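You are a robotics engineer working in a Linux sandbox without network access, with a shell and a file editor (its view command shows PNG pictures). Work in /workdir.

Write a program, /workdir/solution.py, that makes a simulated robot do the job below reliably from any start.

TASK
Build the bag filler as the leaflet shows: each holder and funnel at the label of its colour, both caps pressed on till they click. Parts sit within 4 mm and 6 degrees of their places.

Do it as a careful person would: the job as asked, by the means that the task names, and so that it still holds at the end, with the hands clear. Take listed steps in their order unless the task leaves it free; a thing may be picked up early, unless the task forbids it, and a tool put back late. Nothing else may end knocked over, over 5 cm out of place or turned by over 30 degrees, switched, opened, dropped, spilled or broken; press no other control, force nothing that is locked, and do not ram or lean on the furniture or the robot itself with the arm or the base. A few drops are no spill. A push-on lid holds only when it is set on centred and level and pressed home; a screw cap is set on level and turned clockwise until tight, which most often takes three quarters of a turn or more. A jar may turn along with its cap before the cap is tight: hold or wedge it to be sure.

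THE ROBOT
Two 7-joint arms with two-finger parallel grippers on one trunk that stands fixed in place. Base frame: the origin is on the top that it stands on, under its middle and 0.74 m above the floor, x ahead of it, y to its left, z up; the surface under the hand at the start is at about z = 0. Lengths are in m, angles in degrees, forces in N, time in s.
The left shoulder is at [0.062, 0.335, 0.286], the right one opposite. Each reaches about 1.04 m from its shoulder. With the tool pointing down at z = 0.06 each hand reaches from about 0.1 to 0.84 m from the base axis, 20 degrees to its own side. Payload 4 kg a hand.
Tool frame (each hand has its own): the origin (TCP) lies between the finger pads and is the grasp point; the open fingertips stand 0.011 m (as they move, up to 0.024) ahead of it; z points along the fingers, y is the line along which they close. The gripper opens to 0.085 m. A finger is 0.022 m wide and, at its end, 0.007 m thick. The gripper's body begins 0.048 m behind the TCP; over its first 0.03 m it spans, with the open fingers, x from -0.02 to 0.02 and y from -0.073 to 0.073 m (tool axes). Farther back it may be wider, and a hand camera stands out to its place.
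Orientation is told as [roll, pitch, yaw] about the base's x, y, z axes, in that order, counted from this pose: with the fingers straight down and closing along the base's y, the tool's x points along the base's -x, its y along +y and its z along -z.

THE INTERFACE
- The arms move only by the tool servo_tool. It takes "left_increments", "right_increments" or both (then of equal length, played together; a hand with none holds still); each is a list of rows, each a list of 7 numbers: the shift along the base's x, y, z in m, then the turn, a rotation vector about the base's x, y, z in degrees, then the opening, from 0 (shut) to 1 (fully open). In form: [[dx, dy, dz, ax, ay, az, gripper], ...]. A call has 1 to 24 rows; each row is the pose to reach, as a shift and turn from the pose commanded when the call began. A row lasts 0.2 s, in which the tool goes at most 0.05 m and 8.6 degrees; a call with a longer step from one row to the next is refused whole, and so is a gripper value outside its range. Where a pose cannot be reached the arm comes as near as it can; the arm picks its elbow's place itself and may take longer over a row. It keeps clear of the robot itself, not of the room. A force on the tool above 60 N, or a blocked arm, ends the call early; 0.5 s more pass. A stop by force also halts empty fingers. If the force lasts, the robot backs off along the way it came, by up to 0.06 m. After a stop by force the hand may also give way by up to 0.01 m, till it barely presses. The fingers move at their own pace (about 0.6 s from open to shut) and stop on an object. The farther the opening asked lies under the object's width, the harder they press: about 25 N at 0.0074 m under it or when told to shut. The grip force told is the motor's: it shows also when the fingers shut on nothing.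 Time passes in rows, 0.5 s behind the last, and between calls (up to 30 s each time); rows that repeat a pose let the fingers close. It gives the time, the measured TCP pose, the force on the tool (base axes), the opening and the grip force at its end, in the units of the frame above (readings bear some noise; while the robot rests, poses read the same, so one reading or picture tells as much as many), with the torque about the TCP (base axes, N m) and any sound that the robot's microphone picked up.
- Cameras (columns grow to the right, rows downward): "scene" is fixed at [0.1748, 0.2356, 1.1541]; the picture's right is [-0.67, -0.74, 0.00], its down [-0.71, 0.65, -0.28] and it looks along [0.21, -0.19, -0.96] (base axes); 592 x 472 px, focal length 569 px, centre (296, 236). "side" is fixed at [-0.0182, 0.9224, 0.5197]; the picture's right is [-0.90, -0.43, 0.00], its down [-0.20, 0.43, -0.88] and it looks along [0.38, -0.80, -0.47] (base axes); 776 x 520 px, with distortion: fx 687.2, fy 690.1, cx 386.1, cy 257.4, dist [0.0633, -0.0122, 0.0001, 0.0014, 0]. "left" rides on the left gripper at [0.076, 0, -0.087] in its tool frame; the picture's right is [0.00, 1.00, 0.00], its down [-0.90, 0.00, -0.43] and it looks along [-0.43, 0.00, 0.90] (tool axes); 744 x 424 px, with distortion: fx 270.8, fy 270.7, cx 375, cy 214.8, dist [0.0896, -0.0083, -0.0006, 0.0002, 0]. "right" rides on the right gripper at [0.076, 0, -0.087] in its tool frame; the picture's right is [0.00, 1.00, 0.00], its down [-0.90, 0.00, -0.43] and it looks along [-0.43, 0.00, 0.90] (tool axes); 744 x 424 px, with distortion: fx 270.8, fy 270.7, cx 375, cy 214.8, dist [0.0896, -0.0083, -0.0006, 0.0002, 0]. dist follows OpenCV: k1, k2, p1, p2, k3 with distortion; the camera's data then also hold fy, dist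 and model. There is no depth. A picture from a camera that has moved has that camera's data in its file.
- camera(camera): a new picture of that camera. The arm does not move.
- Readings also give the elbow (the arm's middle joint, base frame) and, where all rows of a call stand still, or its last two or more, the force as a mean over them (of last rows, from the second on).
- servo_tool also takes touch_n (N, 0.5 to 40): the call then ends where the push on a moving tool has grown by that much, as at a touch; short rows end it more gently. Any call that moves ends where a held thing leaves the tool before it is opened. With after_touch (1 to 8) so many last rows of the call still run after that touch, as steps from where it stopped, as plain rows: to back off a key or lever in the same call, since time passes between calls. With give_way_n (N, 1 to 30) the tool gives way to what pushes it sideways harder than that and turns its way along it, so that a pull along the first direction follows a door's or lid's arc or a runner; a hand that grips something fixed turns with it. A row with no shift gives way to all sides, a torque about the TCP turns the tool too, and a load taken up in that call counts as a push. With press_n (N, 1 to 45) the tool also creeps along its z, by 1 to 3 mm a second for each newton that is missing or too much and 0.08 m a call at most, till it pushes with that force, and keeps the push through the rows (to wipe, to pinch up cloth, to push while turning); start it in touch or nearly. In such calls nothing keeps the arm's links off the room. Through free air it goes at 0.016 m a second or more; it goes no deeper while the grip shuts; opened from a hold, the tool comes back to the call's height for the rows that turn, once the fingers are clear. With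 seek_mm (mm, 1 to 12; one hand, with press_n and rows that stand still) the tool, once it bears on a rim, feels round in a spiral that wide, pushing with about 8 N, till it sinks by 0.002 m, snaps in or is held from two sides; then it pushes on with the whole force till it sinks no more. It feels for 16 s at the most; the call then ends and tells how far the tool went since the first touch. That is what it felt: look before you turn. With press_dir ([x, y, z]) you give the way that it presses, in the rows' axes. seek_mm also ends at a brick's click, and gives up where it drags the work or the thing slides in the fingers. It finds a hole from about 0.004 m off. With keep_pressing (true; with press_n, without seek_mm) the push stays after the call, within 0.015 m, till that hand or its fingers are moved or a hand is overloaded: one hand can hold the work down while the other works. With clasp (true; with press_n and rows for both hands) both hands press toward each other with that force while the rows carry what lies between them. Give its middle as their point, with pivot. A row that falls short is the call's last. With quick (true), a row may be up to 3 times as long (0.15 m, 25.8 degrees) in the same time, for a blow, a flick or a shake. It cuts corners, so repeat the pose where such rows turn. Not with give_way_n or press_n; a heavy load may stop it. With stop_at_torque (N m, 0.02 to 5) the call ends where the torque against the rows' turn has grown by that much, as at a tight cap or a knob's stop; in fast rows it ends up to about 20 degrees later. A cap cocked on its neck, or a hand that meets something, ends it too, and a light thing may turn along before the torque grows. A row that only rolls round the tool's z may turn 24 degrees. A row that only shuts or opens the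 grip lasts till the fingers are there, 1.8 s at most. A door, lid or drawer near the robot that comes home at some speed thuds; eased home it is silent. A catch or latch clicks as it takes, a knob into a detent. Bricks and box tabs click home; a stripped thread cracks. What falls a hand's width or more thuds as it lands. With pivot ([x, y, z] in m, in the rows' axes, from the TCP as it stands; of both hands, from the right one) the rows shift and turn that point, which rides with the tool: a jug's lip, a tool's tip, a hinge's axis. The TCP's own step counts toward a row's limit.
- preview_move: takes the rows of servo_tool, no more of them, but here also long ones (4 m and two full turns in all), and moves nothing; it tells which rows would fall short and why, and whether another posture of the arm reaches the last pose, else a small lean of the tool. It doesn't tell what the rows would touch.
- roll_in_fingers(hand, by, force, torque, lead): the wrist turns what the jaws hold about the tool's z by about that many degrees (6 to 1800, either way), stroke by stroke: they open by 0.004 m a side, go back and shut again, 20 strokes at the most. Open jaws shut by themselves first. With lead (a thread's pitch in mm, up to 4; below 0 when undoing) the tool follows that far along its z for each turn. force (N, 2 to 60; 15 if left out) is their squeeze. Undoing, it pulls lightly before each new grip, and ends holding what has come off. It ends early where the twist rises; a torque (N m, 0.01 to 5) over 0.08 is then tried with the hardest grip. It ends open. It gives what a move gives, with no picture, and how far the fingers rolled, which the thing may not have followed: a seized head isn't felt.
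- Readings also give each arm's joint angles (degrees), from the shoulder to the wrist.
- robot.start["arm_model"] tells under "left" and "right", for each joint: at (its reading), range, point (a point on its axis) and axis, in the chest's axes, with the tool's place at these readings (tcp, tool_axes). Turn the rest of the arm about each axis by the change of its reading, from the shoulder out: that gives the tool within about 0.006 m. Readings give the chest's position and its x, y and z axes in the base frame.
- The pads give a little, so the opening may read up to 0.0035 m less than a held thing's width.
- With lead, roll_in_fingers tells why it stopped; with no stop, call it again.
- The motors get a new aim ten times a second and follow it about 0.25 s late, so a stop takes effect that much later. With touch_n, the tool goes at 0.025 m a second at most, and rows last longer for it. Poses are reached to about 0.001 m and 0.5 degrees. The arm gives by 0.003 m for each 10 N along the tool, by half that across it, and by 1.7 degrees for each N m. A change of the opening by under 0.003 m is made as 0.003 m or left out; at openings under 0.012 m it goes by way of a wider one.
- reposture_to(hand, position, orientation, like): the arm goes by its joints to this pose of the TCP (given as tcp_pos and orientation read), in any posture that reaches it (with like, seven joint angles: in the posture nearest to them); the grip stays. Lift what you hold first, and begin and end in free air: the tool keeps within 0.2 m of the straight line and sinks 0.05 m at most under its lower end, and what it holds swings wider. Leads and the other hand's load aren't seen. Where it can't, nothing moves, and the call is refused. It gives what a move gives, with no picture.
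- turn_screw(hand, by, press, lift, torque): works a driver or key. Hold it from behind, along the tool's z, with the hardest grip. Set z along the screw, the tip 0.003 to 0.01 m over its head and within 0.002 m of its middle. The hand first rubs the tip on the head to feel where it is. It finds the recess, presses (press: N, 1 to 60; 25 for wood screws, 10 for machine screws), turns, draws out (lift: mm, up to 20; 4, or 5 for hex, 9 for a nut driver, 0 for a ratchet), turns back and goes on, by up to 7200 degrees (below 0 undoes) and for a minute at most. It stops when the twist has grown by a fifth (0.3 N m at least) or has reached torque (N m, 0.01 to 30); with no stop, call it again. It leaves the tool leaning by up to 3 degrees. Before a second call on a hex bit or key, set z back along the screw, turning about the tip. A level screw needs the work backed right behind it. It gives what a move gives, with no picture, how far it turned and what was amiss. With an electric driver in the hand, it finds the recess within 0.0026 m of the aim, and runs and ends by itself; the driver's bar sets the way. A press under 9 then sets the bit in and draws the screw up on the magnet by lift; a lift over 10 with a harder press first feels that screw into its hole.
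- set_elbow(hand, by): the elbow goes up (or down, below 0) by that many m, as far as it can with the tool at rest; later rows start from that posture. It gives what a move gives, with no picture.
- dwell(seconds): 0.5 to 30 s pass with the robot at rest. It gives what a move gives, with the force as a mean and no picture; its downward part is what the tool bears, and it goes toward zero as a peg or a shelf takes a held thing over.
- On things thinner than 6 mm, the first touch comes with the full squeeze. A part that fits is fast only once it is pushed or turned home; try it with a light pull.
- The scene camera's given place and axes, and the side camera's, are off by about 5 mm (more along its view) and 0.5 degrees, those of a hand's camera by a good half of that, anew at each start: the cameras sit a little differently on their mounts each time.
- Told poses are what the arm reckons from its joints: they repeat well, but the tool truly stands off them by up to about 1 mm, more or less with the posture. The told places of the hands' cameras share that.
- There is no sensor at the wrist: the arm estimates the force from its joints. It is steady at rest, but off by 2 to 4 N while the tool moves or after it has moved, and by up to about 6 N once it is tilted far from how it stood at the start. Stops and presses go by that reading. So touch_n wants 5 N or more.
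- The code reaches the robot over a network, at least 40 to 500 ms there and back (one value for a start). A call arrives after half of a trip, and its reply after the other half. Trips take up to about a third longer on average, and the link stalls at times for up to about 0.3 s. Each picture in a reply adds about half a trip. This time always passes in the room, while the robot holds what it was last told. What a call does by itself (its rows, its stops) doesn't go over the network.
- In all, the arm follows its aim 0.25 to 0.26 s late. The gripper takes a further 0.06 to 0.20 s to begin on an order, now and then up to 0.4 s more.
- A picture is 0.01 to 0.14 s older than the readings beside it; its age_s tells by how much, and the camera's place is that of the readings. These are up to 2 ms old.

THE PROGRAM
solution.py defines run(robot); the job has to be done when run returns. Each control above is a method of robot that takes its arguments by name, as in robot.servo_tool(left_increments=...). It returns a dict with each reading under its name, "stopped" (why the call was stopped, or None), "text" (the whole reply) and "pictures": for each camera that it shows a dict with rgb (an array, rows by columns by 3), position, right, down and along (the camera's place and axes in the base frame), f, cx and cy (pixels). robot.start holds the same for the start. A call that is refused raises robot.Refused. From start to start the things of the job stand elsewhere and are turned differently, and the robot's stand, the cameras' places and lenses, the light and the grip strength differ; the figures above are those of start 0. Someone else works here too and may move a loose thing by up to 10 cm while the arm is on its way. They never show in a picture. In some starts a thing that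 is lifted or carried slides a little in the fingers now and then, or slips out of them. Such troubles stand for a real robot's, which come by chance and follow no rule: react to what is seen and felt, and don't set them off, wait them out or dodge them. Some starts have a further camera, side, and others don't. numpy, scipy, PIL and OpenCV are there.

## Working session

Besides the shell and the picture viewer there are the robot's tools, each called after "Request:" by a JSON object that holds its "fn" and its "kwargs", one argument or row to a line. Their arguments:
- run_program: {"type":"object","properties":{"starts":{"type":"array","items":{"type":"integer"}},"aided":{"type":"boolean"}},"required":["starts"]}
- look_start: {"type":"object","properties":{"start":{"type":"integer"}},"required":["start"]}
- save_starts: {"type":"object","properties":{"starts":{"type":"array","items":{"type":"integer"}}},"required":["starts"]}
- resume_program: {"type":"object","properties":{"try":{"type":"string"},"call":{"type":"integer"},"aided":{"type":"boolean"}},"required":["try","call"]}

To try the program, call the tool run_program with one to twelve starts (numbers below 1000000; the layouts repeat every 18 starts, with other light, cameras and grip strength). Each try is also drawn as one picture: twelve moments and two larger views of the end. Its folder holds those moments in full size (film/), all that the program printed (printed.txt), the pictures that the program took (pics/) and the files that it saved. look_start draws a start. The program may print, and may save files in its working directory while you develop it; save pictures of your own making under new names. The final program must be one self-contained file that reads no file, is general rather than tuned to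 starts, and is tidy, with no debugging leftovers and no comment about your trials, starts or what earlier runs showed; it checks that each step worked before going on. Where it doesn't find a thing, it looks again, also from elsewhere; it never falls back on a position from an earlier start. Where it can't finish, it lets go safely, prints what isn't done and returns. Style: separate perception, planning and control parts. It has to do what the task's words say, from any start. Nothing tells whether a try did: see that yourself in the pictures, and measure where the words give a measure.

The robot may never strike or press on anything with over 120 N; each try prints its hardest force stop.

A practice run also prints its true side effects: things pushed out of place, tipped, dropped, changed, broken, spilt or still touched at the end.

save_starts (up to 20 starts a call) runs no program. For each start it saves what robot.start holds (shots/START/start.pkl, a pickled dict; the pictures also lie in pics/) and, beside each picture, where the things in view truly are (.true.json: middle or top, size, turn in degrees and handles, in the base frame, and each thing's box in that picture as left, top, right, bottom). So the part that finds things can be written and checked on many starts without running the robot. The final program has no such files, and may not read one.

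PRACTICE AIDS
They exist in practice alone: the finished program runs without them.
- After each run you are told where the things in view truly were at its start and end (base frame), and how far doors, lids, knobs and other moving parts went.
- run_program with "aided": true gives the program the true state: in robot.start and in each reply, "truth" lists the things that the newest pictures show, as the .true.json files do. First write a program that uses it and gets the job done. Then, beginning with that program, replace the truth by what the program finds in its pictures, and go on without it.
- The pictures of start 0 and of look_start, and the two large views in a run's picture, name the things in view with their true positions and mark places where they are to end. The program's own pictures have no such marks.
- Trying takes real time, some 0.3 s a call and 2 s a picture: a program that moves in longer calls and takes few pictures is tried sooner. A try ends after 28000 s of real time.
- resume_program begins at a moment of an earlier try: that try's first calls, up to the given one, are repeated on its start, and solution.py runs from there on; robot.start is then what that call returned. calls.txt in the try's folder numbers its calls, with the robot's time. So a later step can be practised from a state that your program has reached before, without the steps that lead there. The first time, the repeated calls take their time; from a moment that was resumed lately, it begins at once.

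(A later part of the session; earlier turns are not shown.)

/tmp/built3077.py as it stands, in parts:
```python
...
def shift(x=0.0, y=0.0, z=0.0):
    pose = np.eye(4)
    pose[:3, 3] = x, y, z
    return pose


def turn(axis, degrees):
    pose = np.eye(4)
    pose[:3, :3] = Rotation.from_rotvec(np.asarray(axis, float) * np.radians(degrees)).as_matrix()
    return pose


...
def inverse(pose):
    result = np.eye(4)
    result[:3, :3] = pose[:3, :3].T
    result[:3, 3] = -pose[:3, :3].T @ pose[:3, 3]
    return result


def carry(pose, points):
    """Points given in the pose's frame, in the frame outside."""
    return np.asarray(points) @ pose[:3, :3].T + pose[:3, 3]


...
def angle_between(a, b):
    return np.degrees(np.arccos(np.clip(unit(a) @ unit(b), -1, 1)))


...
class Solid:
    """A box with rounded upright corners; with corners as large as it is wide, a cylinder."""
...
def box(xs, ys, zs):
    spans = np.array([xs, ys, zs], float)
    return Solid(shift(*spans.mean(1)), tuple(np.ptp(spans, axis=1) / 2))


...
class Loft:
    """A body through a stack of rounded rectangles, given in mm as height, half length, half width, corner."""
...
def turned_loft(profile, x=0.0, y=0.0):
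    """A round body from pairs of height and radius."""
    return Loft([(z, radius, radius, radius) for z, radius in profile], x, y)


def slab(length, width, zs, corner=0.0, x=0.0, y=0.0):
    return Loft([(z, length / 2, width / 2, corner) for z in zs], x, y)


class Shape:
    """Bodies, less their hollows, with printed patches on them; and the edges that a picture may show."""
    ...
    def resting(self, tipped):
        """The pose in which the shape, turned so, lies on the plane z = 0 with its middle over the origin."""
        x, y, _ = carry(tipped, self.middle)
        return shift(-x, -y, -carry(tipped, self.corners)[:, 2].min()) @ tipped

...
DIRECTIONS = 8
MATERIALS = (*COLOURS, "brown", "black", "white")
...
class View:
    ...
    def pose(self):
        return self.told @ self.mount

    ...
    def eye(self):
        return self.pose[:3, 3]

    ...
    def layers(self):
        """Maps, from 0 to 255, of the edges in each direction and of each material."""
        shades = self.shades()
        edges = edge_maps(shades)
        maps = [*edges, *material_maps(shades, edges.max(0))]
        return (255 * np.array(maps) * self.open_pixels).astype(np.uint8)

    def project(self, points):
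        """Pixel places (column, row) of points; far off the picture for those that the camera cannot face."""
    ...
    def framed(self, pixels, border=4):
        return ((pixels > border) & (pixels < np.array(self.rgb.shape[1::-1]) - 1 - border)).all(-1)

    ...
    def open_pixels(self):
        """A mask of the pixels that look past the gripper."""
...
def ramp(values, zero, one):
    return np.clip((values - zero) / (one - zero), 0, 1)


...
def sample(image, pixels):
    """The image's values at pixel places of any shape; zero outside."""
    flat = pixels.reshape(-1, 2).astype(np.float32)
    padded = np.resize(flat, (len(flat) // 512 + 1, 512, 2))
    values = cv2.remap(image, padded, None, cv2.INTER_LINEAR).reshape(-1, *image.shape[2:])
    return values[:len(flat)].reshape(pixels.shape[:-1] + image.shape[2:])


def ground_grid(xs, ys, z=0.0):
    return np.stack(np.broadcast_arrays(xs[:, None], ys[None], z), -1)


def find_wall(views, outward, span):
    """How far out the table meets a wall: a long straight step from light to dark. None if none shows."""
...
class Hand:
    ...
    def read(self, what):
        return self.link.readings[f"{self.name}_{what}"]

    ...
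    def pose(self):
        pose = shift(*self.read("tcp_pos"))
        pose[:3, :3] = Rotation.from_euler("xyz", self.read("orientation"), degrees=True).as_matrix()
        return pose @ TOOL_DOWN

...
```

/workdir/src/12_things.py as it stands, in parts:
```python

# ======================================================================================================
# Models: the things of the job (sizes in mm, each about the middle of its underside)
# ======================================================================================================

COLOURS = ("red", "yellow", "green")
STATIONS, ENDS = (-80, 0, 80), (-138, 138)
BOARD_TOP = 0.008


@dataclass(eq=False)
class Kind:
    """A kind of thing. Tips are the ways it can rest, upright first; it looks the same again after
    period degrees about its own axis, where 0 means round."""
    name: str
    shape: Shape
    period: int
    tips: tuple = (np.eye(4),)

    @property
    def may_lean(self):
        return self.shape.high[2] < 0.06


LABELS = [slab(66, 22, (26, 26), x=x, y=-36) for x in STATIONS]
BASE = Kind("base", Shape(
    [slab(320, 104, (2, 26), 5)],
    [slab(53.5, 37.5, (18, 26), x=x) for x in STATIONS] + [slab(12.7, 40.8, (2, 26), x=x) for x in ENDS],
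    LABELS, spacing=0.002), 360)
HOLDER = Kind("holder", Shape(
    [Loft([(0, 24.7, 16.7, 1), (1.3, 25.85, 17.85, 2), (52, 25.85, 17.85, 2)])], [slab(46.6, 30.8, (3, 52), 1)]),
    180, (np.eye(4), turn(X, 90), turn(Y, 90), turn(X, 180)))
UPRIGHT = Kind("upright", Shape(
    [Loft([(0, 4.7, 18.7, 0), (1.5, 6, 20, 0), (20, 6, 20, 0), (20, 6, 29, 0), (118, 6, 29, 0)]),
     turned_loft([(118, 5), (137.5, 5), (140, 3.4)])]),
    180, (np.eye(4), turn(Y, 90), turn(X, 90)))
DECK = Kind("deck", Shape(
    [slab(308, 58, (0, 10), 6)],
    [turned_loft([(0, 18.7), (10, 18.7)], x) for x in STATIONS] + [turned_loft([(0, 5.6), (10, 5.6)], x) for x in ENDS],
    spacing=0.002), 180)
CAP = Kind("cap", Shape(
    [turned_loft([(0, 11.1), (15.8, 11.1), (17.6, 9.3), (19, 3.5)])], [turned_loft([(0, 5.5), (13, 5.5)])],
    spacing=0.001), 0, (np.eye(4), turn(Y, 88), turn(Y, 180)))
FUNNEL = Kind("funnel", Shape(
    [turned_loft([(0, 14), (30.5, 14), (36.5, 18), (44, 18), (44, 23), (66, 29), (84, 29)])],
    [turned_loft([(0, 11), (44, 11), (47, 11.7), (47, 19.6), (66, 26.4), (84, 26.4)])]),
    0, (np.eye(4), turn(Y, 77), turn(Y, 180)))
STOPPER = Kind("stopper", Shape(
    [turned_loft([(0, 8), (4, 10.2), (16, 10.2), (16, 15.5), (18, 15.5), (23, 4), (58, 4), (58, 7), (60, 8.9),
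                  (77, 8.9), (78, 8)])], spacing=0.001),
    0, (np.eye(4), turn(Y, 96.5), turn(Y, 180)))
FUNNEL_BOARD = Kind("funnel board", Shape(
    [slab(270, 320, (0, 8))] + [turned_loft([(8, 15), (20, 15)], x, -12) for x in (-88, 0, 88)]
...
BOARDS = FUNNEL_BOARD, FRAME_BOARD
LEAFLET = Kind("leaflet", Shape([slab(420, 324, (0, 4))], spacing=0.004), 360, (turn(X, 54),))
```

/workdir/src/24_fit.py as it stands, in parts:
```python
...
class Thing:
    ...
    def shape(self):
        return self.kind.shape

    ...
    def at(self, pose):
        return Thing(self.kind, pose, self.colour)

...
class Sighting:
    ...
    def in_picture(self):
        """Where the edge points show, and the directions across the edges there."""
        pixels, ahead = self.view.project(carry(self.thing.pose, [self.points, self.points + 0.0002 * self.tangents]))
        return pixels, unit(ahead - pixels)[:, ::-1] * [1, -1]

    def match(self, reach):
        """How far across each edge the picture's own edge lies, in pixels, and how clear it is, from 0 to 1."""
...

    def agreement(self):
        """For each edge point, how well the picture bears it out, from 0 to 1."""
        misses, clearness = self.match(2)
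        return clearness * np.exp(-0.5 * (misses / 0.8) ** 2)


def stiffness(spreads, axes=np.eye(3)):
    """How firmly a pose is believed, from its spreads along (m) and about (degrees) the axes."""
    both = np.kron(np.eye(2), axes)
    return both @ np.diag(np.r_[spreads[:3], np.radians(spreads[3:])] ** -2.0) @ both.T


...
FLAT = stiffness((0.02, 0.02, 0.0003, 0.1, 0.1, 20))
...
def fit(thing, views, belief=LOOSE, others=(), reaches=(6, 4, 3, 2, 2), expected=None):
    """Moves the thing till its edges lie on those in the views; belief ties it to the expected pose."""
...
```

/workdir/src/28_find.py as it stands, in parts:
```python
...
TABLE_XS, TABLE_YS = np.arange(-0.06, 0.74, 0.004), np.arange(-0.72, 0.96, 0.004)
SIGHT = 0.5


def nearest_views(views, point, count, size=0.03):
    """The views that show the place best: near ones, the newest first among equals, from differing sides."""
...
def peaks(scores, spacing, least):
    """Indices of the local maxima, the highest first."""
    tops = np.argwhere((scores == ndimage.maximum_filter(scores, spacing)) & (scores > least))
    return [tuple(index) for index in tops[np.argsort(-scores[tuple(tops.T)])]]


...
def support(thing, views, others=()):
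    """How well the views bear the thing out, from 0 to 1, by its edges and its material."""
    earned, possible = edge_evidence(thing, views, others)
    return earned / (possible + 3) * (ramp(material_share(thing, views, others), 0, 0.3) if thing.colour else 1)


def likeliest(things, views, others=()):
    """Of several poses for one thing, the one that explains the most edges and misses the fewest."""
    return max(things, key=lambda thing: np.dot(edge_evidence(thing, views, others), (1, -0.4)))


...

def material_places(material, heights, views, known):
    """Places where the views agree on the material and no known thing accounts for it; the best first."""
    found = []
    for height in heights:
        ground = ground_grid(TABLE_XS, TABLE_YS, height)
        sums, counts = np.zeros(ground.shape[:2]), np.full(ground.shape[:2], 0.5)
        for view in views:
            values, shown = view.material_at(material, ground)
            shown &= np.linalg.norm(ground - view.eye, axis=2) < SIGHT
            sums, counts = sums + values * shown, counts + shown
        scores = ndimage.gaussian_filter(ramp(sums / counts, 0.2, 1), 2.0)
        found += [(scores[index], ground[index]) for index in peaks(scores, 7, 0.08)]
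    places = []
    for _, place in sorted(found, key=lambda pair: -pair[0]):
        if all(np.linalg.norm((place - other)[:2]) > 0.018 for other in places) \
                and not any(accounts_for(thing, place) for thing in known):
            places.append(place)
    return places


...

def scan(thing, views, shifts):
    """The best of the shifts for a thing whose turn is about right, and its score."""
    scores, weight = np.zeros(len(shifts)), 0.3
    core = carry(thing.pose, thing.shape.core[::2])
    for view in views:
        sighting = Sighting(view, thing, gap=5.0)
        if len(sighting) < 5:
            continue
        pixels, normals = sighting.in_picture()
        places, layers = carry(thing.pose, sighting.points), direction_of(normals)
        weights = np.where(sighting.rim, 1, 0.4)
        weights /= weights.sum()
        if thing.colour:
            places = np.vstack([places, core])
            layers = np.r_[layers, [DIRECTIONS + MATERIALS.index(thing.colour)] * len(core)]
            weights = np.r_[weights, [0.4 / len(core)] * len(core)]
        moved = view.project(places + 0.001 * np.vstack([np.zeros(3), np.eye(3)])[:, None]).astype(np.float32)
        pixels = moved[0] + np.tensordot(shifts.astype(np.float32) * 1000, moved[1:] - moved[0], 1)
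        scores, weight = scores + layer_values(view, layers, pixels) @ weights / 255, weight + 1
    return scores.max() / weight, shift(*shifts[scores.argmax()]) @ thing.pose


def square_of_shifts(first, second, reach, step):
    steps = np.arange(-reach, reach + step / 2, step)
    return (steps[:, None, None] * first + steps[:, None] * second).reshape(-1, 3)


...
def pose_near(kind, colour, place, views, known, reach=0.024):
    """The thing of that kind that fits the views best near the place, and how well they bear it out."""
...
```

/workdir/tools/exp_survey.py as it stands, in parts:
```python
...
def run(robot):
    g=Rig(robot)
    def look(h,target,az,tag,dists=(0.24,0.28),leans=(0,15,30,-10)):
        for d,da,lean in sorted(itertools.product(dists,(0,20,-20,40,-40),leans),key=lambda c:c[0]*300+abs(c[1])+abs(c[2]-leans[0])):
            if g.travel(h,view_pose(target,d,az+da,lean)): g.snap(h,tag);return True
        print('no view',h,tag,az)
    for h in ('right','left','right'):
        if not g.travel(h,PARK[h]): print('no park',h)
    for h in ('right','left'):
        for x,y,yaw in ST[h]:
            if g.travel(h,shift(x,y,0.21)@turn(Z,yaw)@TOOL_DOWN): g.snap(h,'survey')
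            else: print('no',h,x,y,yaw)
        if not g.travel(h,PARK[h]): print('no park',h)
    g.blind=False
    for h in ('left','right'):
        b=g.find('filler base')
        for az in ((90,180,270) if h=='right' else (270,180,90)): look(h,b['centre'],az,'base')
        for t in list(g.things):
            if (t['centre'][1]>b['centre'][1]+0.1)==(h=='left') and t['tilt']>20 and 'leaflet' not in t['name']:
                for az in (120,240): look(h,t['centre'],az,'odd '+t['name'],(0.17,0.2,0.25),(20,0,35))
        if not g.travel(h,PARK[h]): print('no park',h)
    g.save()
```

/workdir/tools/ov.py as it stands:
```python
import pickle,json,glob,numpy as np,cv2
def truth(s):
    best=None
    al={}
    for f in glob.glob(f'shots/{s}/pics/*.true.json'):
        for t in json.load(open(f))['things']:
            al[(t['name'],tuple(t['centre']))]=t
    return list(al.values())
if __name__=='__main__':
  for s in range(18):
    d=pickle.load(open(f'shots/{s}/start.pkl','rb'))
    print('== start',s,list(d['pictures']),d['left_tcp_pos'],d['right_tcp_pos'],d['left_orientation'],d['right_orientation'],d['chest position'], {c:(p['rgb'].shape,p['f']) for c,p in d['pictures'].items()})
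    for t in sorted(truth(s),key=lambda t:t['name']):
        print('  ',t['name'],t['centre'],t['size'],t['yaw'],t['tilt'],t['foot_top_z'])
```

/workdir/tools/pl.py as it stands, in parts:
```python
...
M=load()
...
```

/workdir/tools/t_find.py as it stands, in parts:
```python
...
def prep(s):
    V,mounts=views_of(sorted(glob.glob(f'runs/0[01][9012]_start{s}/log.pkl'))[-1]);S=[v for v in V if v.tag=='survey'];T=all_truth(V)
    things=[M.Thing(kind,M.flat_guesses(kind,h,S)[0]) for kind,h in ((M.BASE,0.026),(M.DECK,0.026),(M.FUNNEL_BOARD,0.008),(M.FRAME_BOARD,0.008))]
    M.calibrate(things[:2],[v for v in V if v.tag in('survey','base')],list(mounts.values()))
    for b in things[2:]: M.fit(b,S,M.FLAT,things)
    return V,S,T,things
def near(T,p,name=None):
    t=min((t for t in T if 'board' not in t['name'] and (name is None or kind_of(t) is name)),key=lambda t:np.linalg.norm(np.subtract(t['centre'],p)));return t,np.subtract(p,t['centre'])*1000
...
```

```bash
cd /workdir && python3 - <<'EOF'
p='/workdir/src/24_fit.py';s=open(p).read()
a=s.index("    def agreement(self):");b=s.index("def stiffness")
s=s[:a]+'''    def agreement(self):
        """For each edge point, how well the picture bears it out, from 0 to 1. As a whole it may be a little off."""
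        misses, clearness = self.match(3)
        fits = clearness * np.exp(-0.5 * ((misses - PIXEL_SLIPS @ self.in_picture()[1].T) / 0.65) ** 2)
        return fits[np.argmax(fits.sum(1))]


'''+s[b:]
s=s.replace('''# ======================================================================================================

@dataclass(eq=False)
class Thing''','''# ======================================================================================================

PIXEL_SLIPS = np.array([slip for slip in itertools.product(np.arange(-1.5, 2, 0.5), repeat=2) if np.hypot(*slip) < 1.6])


@dataclass(eq=False)
class Thing''')
open(p,'w').write(s)
p='/workdir/src/28_find.py';s=open(p).read()
a=s.index("def material_places(");b=s.index("def scan(")
s=s[:a]+'''def unexplained_pixels(view, known):
    """A mask of the pixels that show neither the gripper nor a known thing that stands up from the table."""
    mask = view.open_pixels.copy()
    for thing in known:
        pixels = view.project(carry(thing.pose, thing.shape.points[::3]))
        pixels = pixels[view.framed(pixels, -150)]
        if thing.kind not in (*BOARDS, BASE, DECK) and len(pixels) > 2:
            cv2.fillConvexPoly(mask, cv2.convexHull(pixels.astype(np.int32)), 0)
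    return cv2.erode(mask, np.ones((3, 3)))


def material_places(kind, material, views, known, room):
    """Places where the views agree on the material and no known thing accounts for it; the best first."""
    found, masks = [], [unexplained_pixels(view, known) for view in views]
    for height in kind.seen_at:
        ground = ground_grid(TABLE_XS, TABLE_YS, height)
        sums, counts = np.zeros(ground.shape[:2]), np.full(ground.shape[:2], 0.5)
        for view, mask in zip(views, masks):
            pixels = view.project(ground)
            shown = (sample(mask, pixels) > 0) & (np.linalg.norm(ground - view.eye, axis=2) < SIGHT)
            sums += sample(view.layers[DIRECTIONS + MATERIALS.index(material)], pixels) / 255 * shown
            counts += shown
        shares = ramp(sums / counts, 0.2, 1) * room.has_table_at(ground)
        spread = np.clip(kind.shape.high[0] / 0.007, 1.5, 3)
        scores = ndimage.gaussian_filter(shares, spread) - 0.8 * ndimage.gaussian_filter(shares, 4 * spread)
        found += [(scores[index], ground[index]) for index in peaks(scores, 7, 0.04)]
    places = []
    for _, place in sorted(found, key=itemgetter(0), reverse=True):
        if all(np.linalg.norm((place - other)[:2]) > 0.018 for other in places):
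            places.append(place)
    return places


def accounts_for(thing, place):
    local = carry(inverse(thing.pose), place)
    return thing.kind not in BOARDS and (np.abs(local - thing.shape.middle) < np.ptp(thing.shape.corners, axis=0) / 2 + 0.004).all()


'''+s[b:]
s+='''

def find_loose(kind, colour, count, views, known, room):
    """Up to that many things of a kind that are not among the known ones."""
    found, tried = [], 0
    for place in material_places(kind, colour, views, known, room):
        sure = [thing for score, thing in found if score > SURE]
        if len(sure) == count or tried == 4 * count + 3:
            break
        if not any(accounts_for(thing, place) for thing in known + sure):
            score, thing = pose_near(kind, colour, place, views, known + sure)
            tried += 1
            if score > LIKELY and not any(accounts_for(other, thing.middle) for other in known + sure):
                found.append((score, thing))
    things = []
    for _, thing in sorted(found, key=itemgetter(0), reverse=True):
        if not any(accounts_for(other, thing.middle) for other in things):
            things.append(thing)
    return things[:count]


def find_leaflet(views, room):
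    """The leaflet, which leans against the back wall."""
    leaning = turn(Z, -90) @ LEAFLET.shape.resting(LEAFLET.tips[0])
    shifts, things = square_of_shifts(X, Y, 0.015, 0.003), []
    for y in np.arange(-0.2, 0.45, 0.025):
        thing = Thing(LEAFLET, shift(room.back - 0.1, y) @ leaning)
        things.append(thing.at(scan(thing, views, shifts)[1]))
    return fit(likeliest(things, views), views, FLAT)
'''
s=s.replace("SIGHT = 0.5\n","SIGHT = 0.5\nLIKELY, SURE = 0.42, 0.6\n")
open(p,'w').write(s)
p='/workdir/src/12_things.py';s=open(p).read()
a=s.index("@dataclass(eq=False)");b=s.index("FUNNEL_BOARD =")
s=s[:a]+'''@dataclass(eq=False)
class Kind:
    """A kind of thing. It looks the same again after period degrees about its own axis, where 0 means round.
    Tips are the ways it can rest, upright first; seen_at are heights at which it then shows its material."""
    name: str
    shape: Shape
    period: int
    tips: tuple = (np.eye(4),)
    seen_at: tuple = ()

    @property
    def may_lean(self):
        return self.shape.high[2] < 0.06


LABELS = [slab(66, 22, (26, 26), x=x, y=-36) for x in STATIONS]
BASE = Kind("base", Shape(
    [slab(320, 104, (2, 26), 5)],
    [slab(53.5, 37.5, (18, 26), x=x) for x in STATIONS] + [slab(12.7, 40.8, (2, 26), x=x) for x in ENDS],
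    LABELS, spacing=0.002), 360)
HOLDER = Kind("holder", Shape(
    [Loft([(0, 24.7, 16.7, 1), (1.3, 25.85, 17.85, 2), (52, 25.85, 17.85, 2)])], [slab(46.6, 30.8, (3, 52), 1)]),
    180, (np.eye(4), turn(X, 90), turn(Y, 90), turn(X, 180)), (0.035, 0.02))
UPRIGHT = Kind("upright", Shape(
    [Loft([(0, 4.7, 18.7, 0), (1.5, 6, 20, 0), (20, 6, 20, 0), (20, 6, 29, 0), (118, 6, 29, 0)]),
     turned_loft([(118, 5), (137.5, 5), (140, 3.4)])]),
    180, (np.eye(4), turn(Y, 90), turn(X, 90)), (0.08, 0.015))
DECK = Kind("deck", Shape(
    [slab(308, 58, (0, 10), 6)],
    [turned_loft([(0, 18.7), (10, 18.7)], x) for x in STATIONS] + [turned_loft([(0, 5.6), (10, 5.6)], x) for x in ENDS],
    spacing=0.002), 180)
CAP = Kind("cap", Shape(
    [turned_loft([(0, 11.1), (15.8, 11.1), (17.6, 9.3), (19, 3.5)])], [turned_loft([(0, 5.5), (13, 5.5)])],
    spacing=0.001), 0, (np.eye(4), turn(Y, 88), turn(Y, 180)), (0.016, 0.034))
FUNNEL = Kind("funnel", Shape(
    [turned_loft([(0, 14), (30.5, 14), (36.5, 18), (44, 18), (44, 23), (66, 29), (84, 29)])],
    [turned_loft([(0, 11), (44, 11), (47, 11.7), (47, 19.6), (66, 26.4), (84, 26.4)])]),
    0, (np.eye(4), turn(Y, 77), turn(Y, 180)), (0.07, 0.03))
STOPPER = Kind("stopper", Shape(
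    [turned_loft([(0, 8), (4, 10.2), (16, 10.2), (16, 15.5), (18, 15.5), (23, 4), (58, 4), (58, 7), (60, 8.9),
                  (77, 8.9), (78, 8)])], spacing=0.001),
    0, (np.eye(4), turn(Y, 96.5), turn(Y, 180)), (0.078, 0.025, 0.012))
'''+s[b:]
open(p,'w').write(s)
EOF
cat > src/30_room.py <<'EOF'


@dataclass
class Room:
    """The table between its back wall and its side wall, the shelf over it and the robot's own post."""
    back: float
    side: float

    @cached_property
    def post(self):
        return [box((-0.11, 0.075), (-0.055, 0.055), (0, 0.135)),
                Solid(shift(-0.085, 0, 0.44) @ turn(Y, -12.4), (0.03, 0.03, 0.33), 0.03)]

    @property
    def solids(self):
        far = (-1, 1.5)
        return [box(far, far, (-0.1, 0)), box((self.back - 0.372, 1), far, (0.657, 0.69)),
                box((self.back - 0.008, 1), far, (0, 1)), box(far, (-1, self.side + 0.008), (0, 1)), *self.post]

    def has_table_at(self, points):
        x, y = points[..., 0], points[..., 1]
        free = (x > 0.0) & (x < self.back - 0.012) & (y > self.side + 0.012) & (y < self.side + 1.49)
        return free & (np.hypot(x - 0.06, np.abs(y) - 0.33) > 0.05) & ((x > 0.08) | (np.abs(y) > 0.06))
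EOF
cat > tools/t_find2.py <<'EOF'
from t_find import *
for s in map(int,sys.argv[1:]):
    V,S,T,things=prep(s);t0=time.time()
    lf=[t for t in T if 'leaflet' in t['name']][0]
    room=M.Room(M.find_wall(S,M.X,(0.56,0.9)),-M.find_wall(S,-M.Y,(0.42,0.95)))
    things.append(M.find_leaflet(S,room));print('==',s,'room',round(room.back,3),round(room.side,3),'leaflet',((things[-1].middle-lf['centre'])*1000).round(),round(M.support(things[-1],S),2),round(time.time()-t0,1))
    for kind,m,n in ((M.UPRIGHT,'brown',2),*[(k,c,1) for k in (M.FUNNEL,M.HOLDER) for c in M.COLOURS],(M.CAP,'black',2),(M.STOPPER,'white',3)):
        t0=time.time();F=M.find_loose(kind,m,n,S,things,room);things+=F;out=[]
        for t in F:
            u,d=near(T,t.middle,kind);tl=M.angle_between(t.pose[:3,2],M.Z);bad=np.linalg.norm(d[:2])>5 or abs(tl-u['tilt'])>4
            out.append(f"{M.support(t,M.nearest_views(S,t.middle,6),things):.2f}"+(f" BAD{np.round(d).astype(int).tolist()}t{tl:.0f}/{u['tilt']}" if bad else ''))
        print(kind.name[:3],m[0],f'{time.time()-t0:.0f}s',*out,'MISSING'*(len(F)<n),end='| ')
    print()
EOF
export OMP_NUM_THREADS=1; python3 tools/t_find2.py 0 5 2 > /tmp/o1 & python3 tools/t_find2.py 10 12 7 > /tmp/o2; wait; cat /tmp/o1 /tmp/o2
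```

```text
== 0 room 0.718 -0.698 leaflet [1. 0. 0.] 0.73 1.5
upr b 2s 0.75 0.71 | fun r 3s 0.74 | fun y 3s 0.78 | fun g 3s 0.80 | hol r 3s 0.54 | hol y 4s 0.71 | hol g 4s 0.66 | cap b 8s 0.95 0.93 | sto w 3s 0.83 0.79 0.78 | 
== 5 room 0.715 -0.704 leaflet [-0. -1. -0.] 0.72 1.4
upr b 4s 0.60 0.62 | fun r 2s 0.67 | fun y 2s 0.66 | fun g 3s 0.58 | hol r 2s 0.67 | hol y 3s 0.68 | hol g 4s 0.63 | cap b 6s 0.94 0.92 | sto w 3s 0.79 0.74 0.73 | 
== 2 room 0.667 -0.647 leaflet [-0.  0. -1.] 0.65 1.2
upr b 2s 0.64 0.62 | fun r 4s 0.54 | fun y 4s 0.52 | fun g 6s 0.53 | hol r 3s 0.52 | hol y 5s 0.52 | hol g 2s 0.57 | cap b 14s 0.85 0.79 | sto w 11s 0.58 0.61 MISSING| 
== 10 room 0.667 -0.701 leaflet [1. 6. 0.] 0.71 1.7
upr b 9s 0.56 0.48 | fun r 3s 0.75 | fun y 1s 0.77 | fun g 3s 0.73 | hol r 4s 0.64 | hol y 2s 0.63 | hol g 4s 0.67 | cap b 22s 0.92 0.92 | sto w 11s 0.81 0.80 0.70 | 
== 12 room 0.721 -0.599 leaflet [ 2.  3. -0.] 0.66 1.6
upr b 3s 0.67 0.68 | fun r 3s 0.65 | fun y 3s 0.66 | fun g 3s 0.65 | hol r 4s 0.56 | hol y 3s 0.61 | hol g 3s 0.54 | cap b 5s 0.90 0.85 | sto w 4s 0.71 0.70 0.67 | 
== 7 room 0.667 -0.65 leaflet [ 1. -1.  0.] 0.63 1.7
upr b 6s 0.58 0.56 | fun r 3s 0.79 | fun y 1s 0.75 | fun g 3s 0.73 | hol r 3s 0.66 | hol y 2s 0.65 | hol g 2s 0.67 | cap b 5s 0.90 0.82 | sto w 2s 0.80 0.79 0.68 | 
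```

```bash
cd /workdir && python3 - <<'EOF'
p='tools/exp_survey.py';s=open(p).read()
s=s.replace("for az in ((90,180,270) if h=='right' else (270,180,90))","for az in ((90,270) if h=='right' else (270,90))")
open(p,'w').write(s)
EOF
cat src/*.py tools/explib3.py tools/exp_survey.py > solution.py && PYTHONPATH=$PYTHONPATH:tools python3 tools/mock.py 4 | tail -5
```

```text
MOCK snap left
MOCK snap right
MOCK snap right
MOCK snap right
MOCK snap right
```

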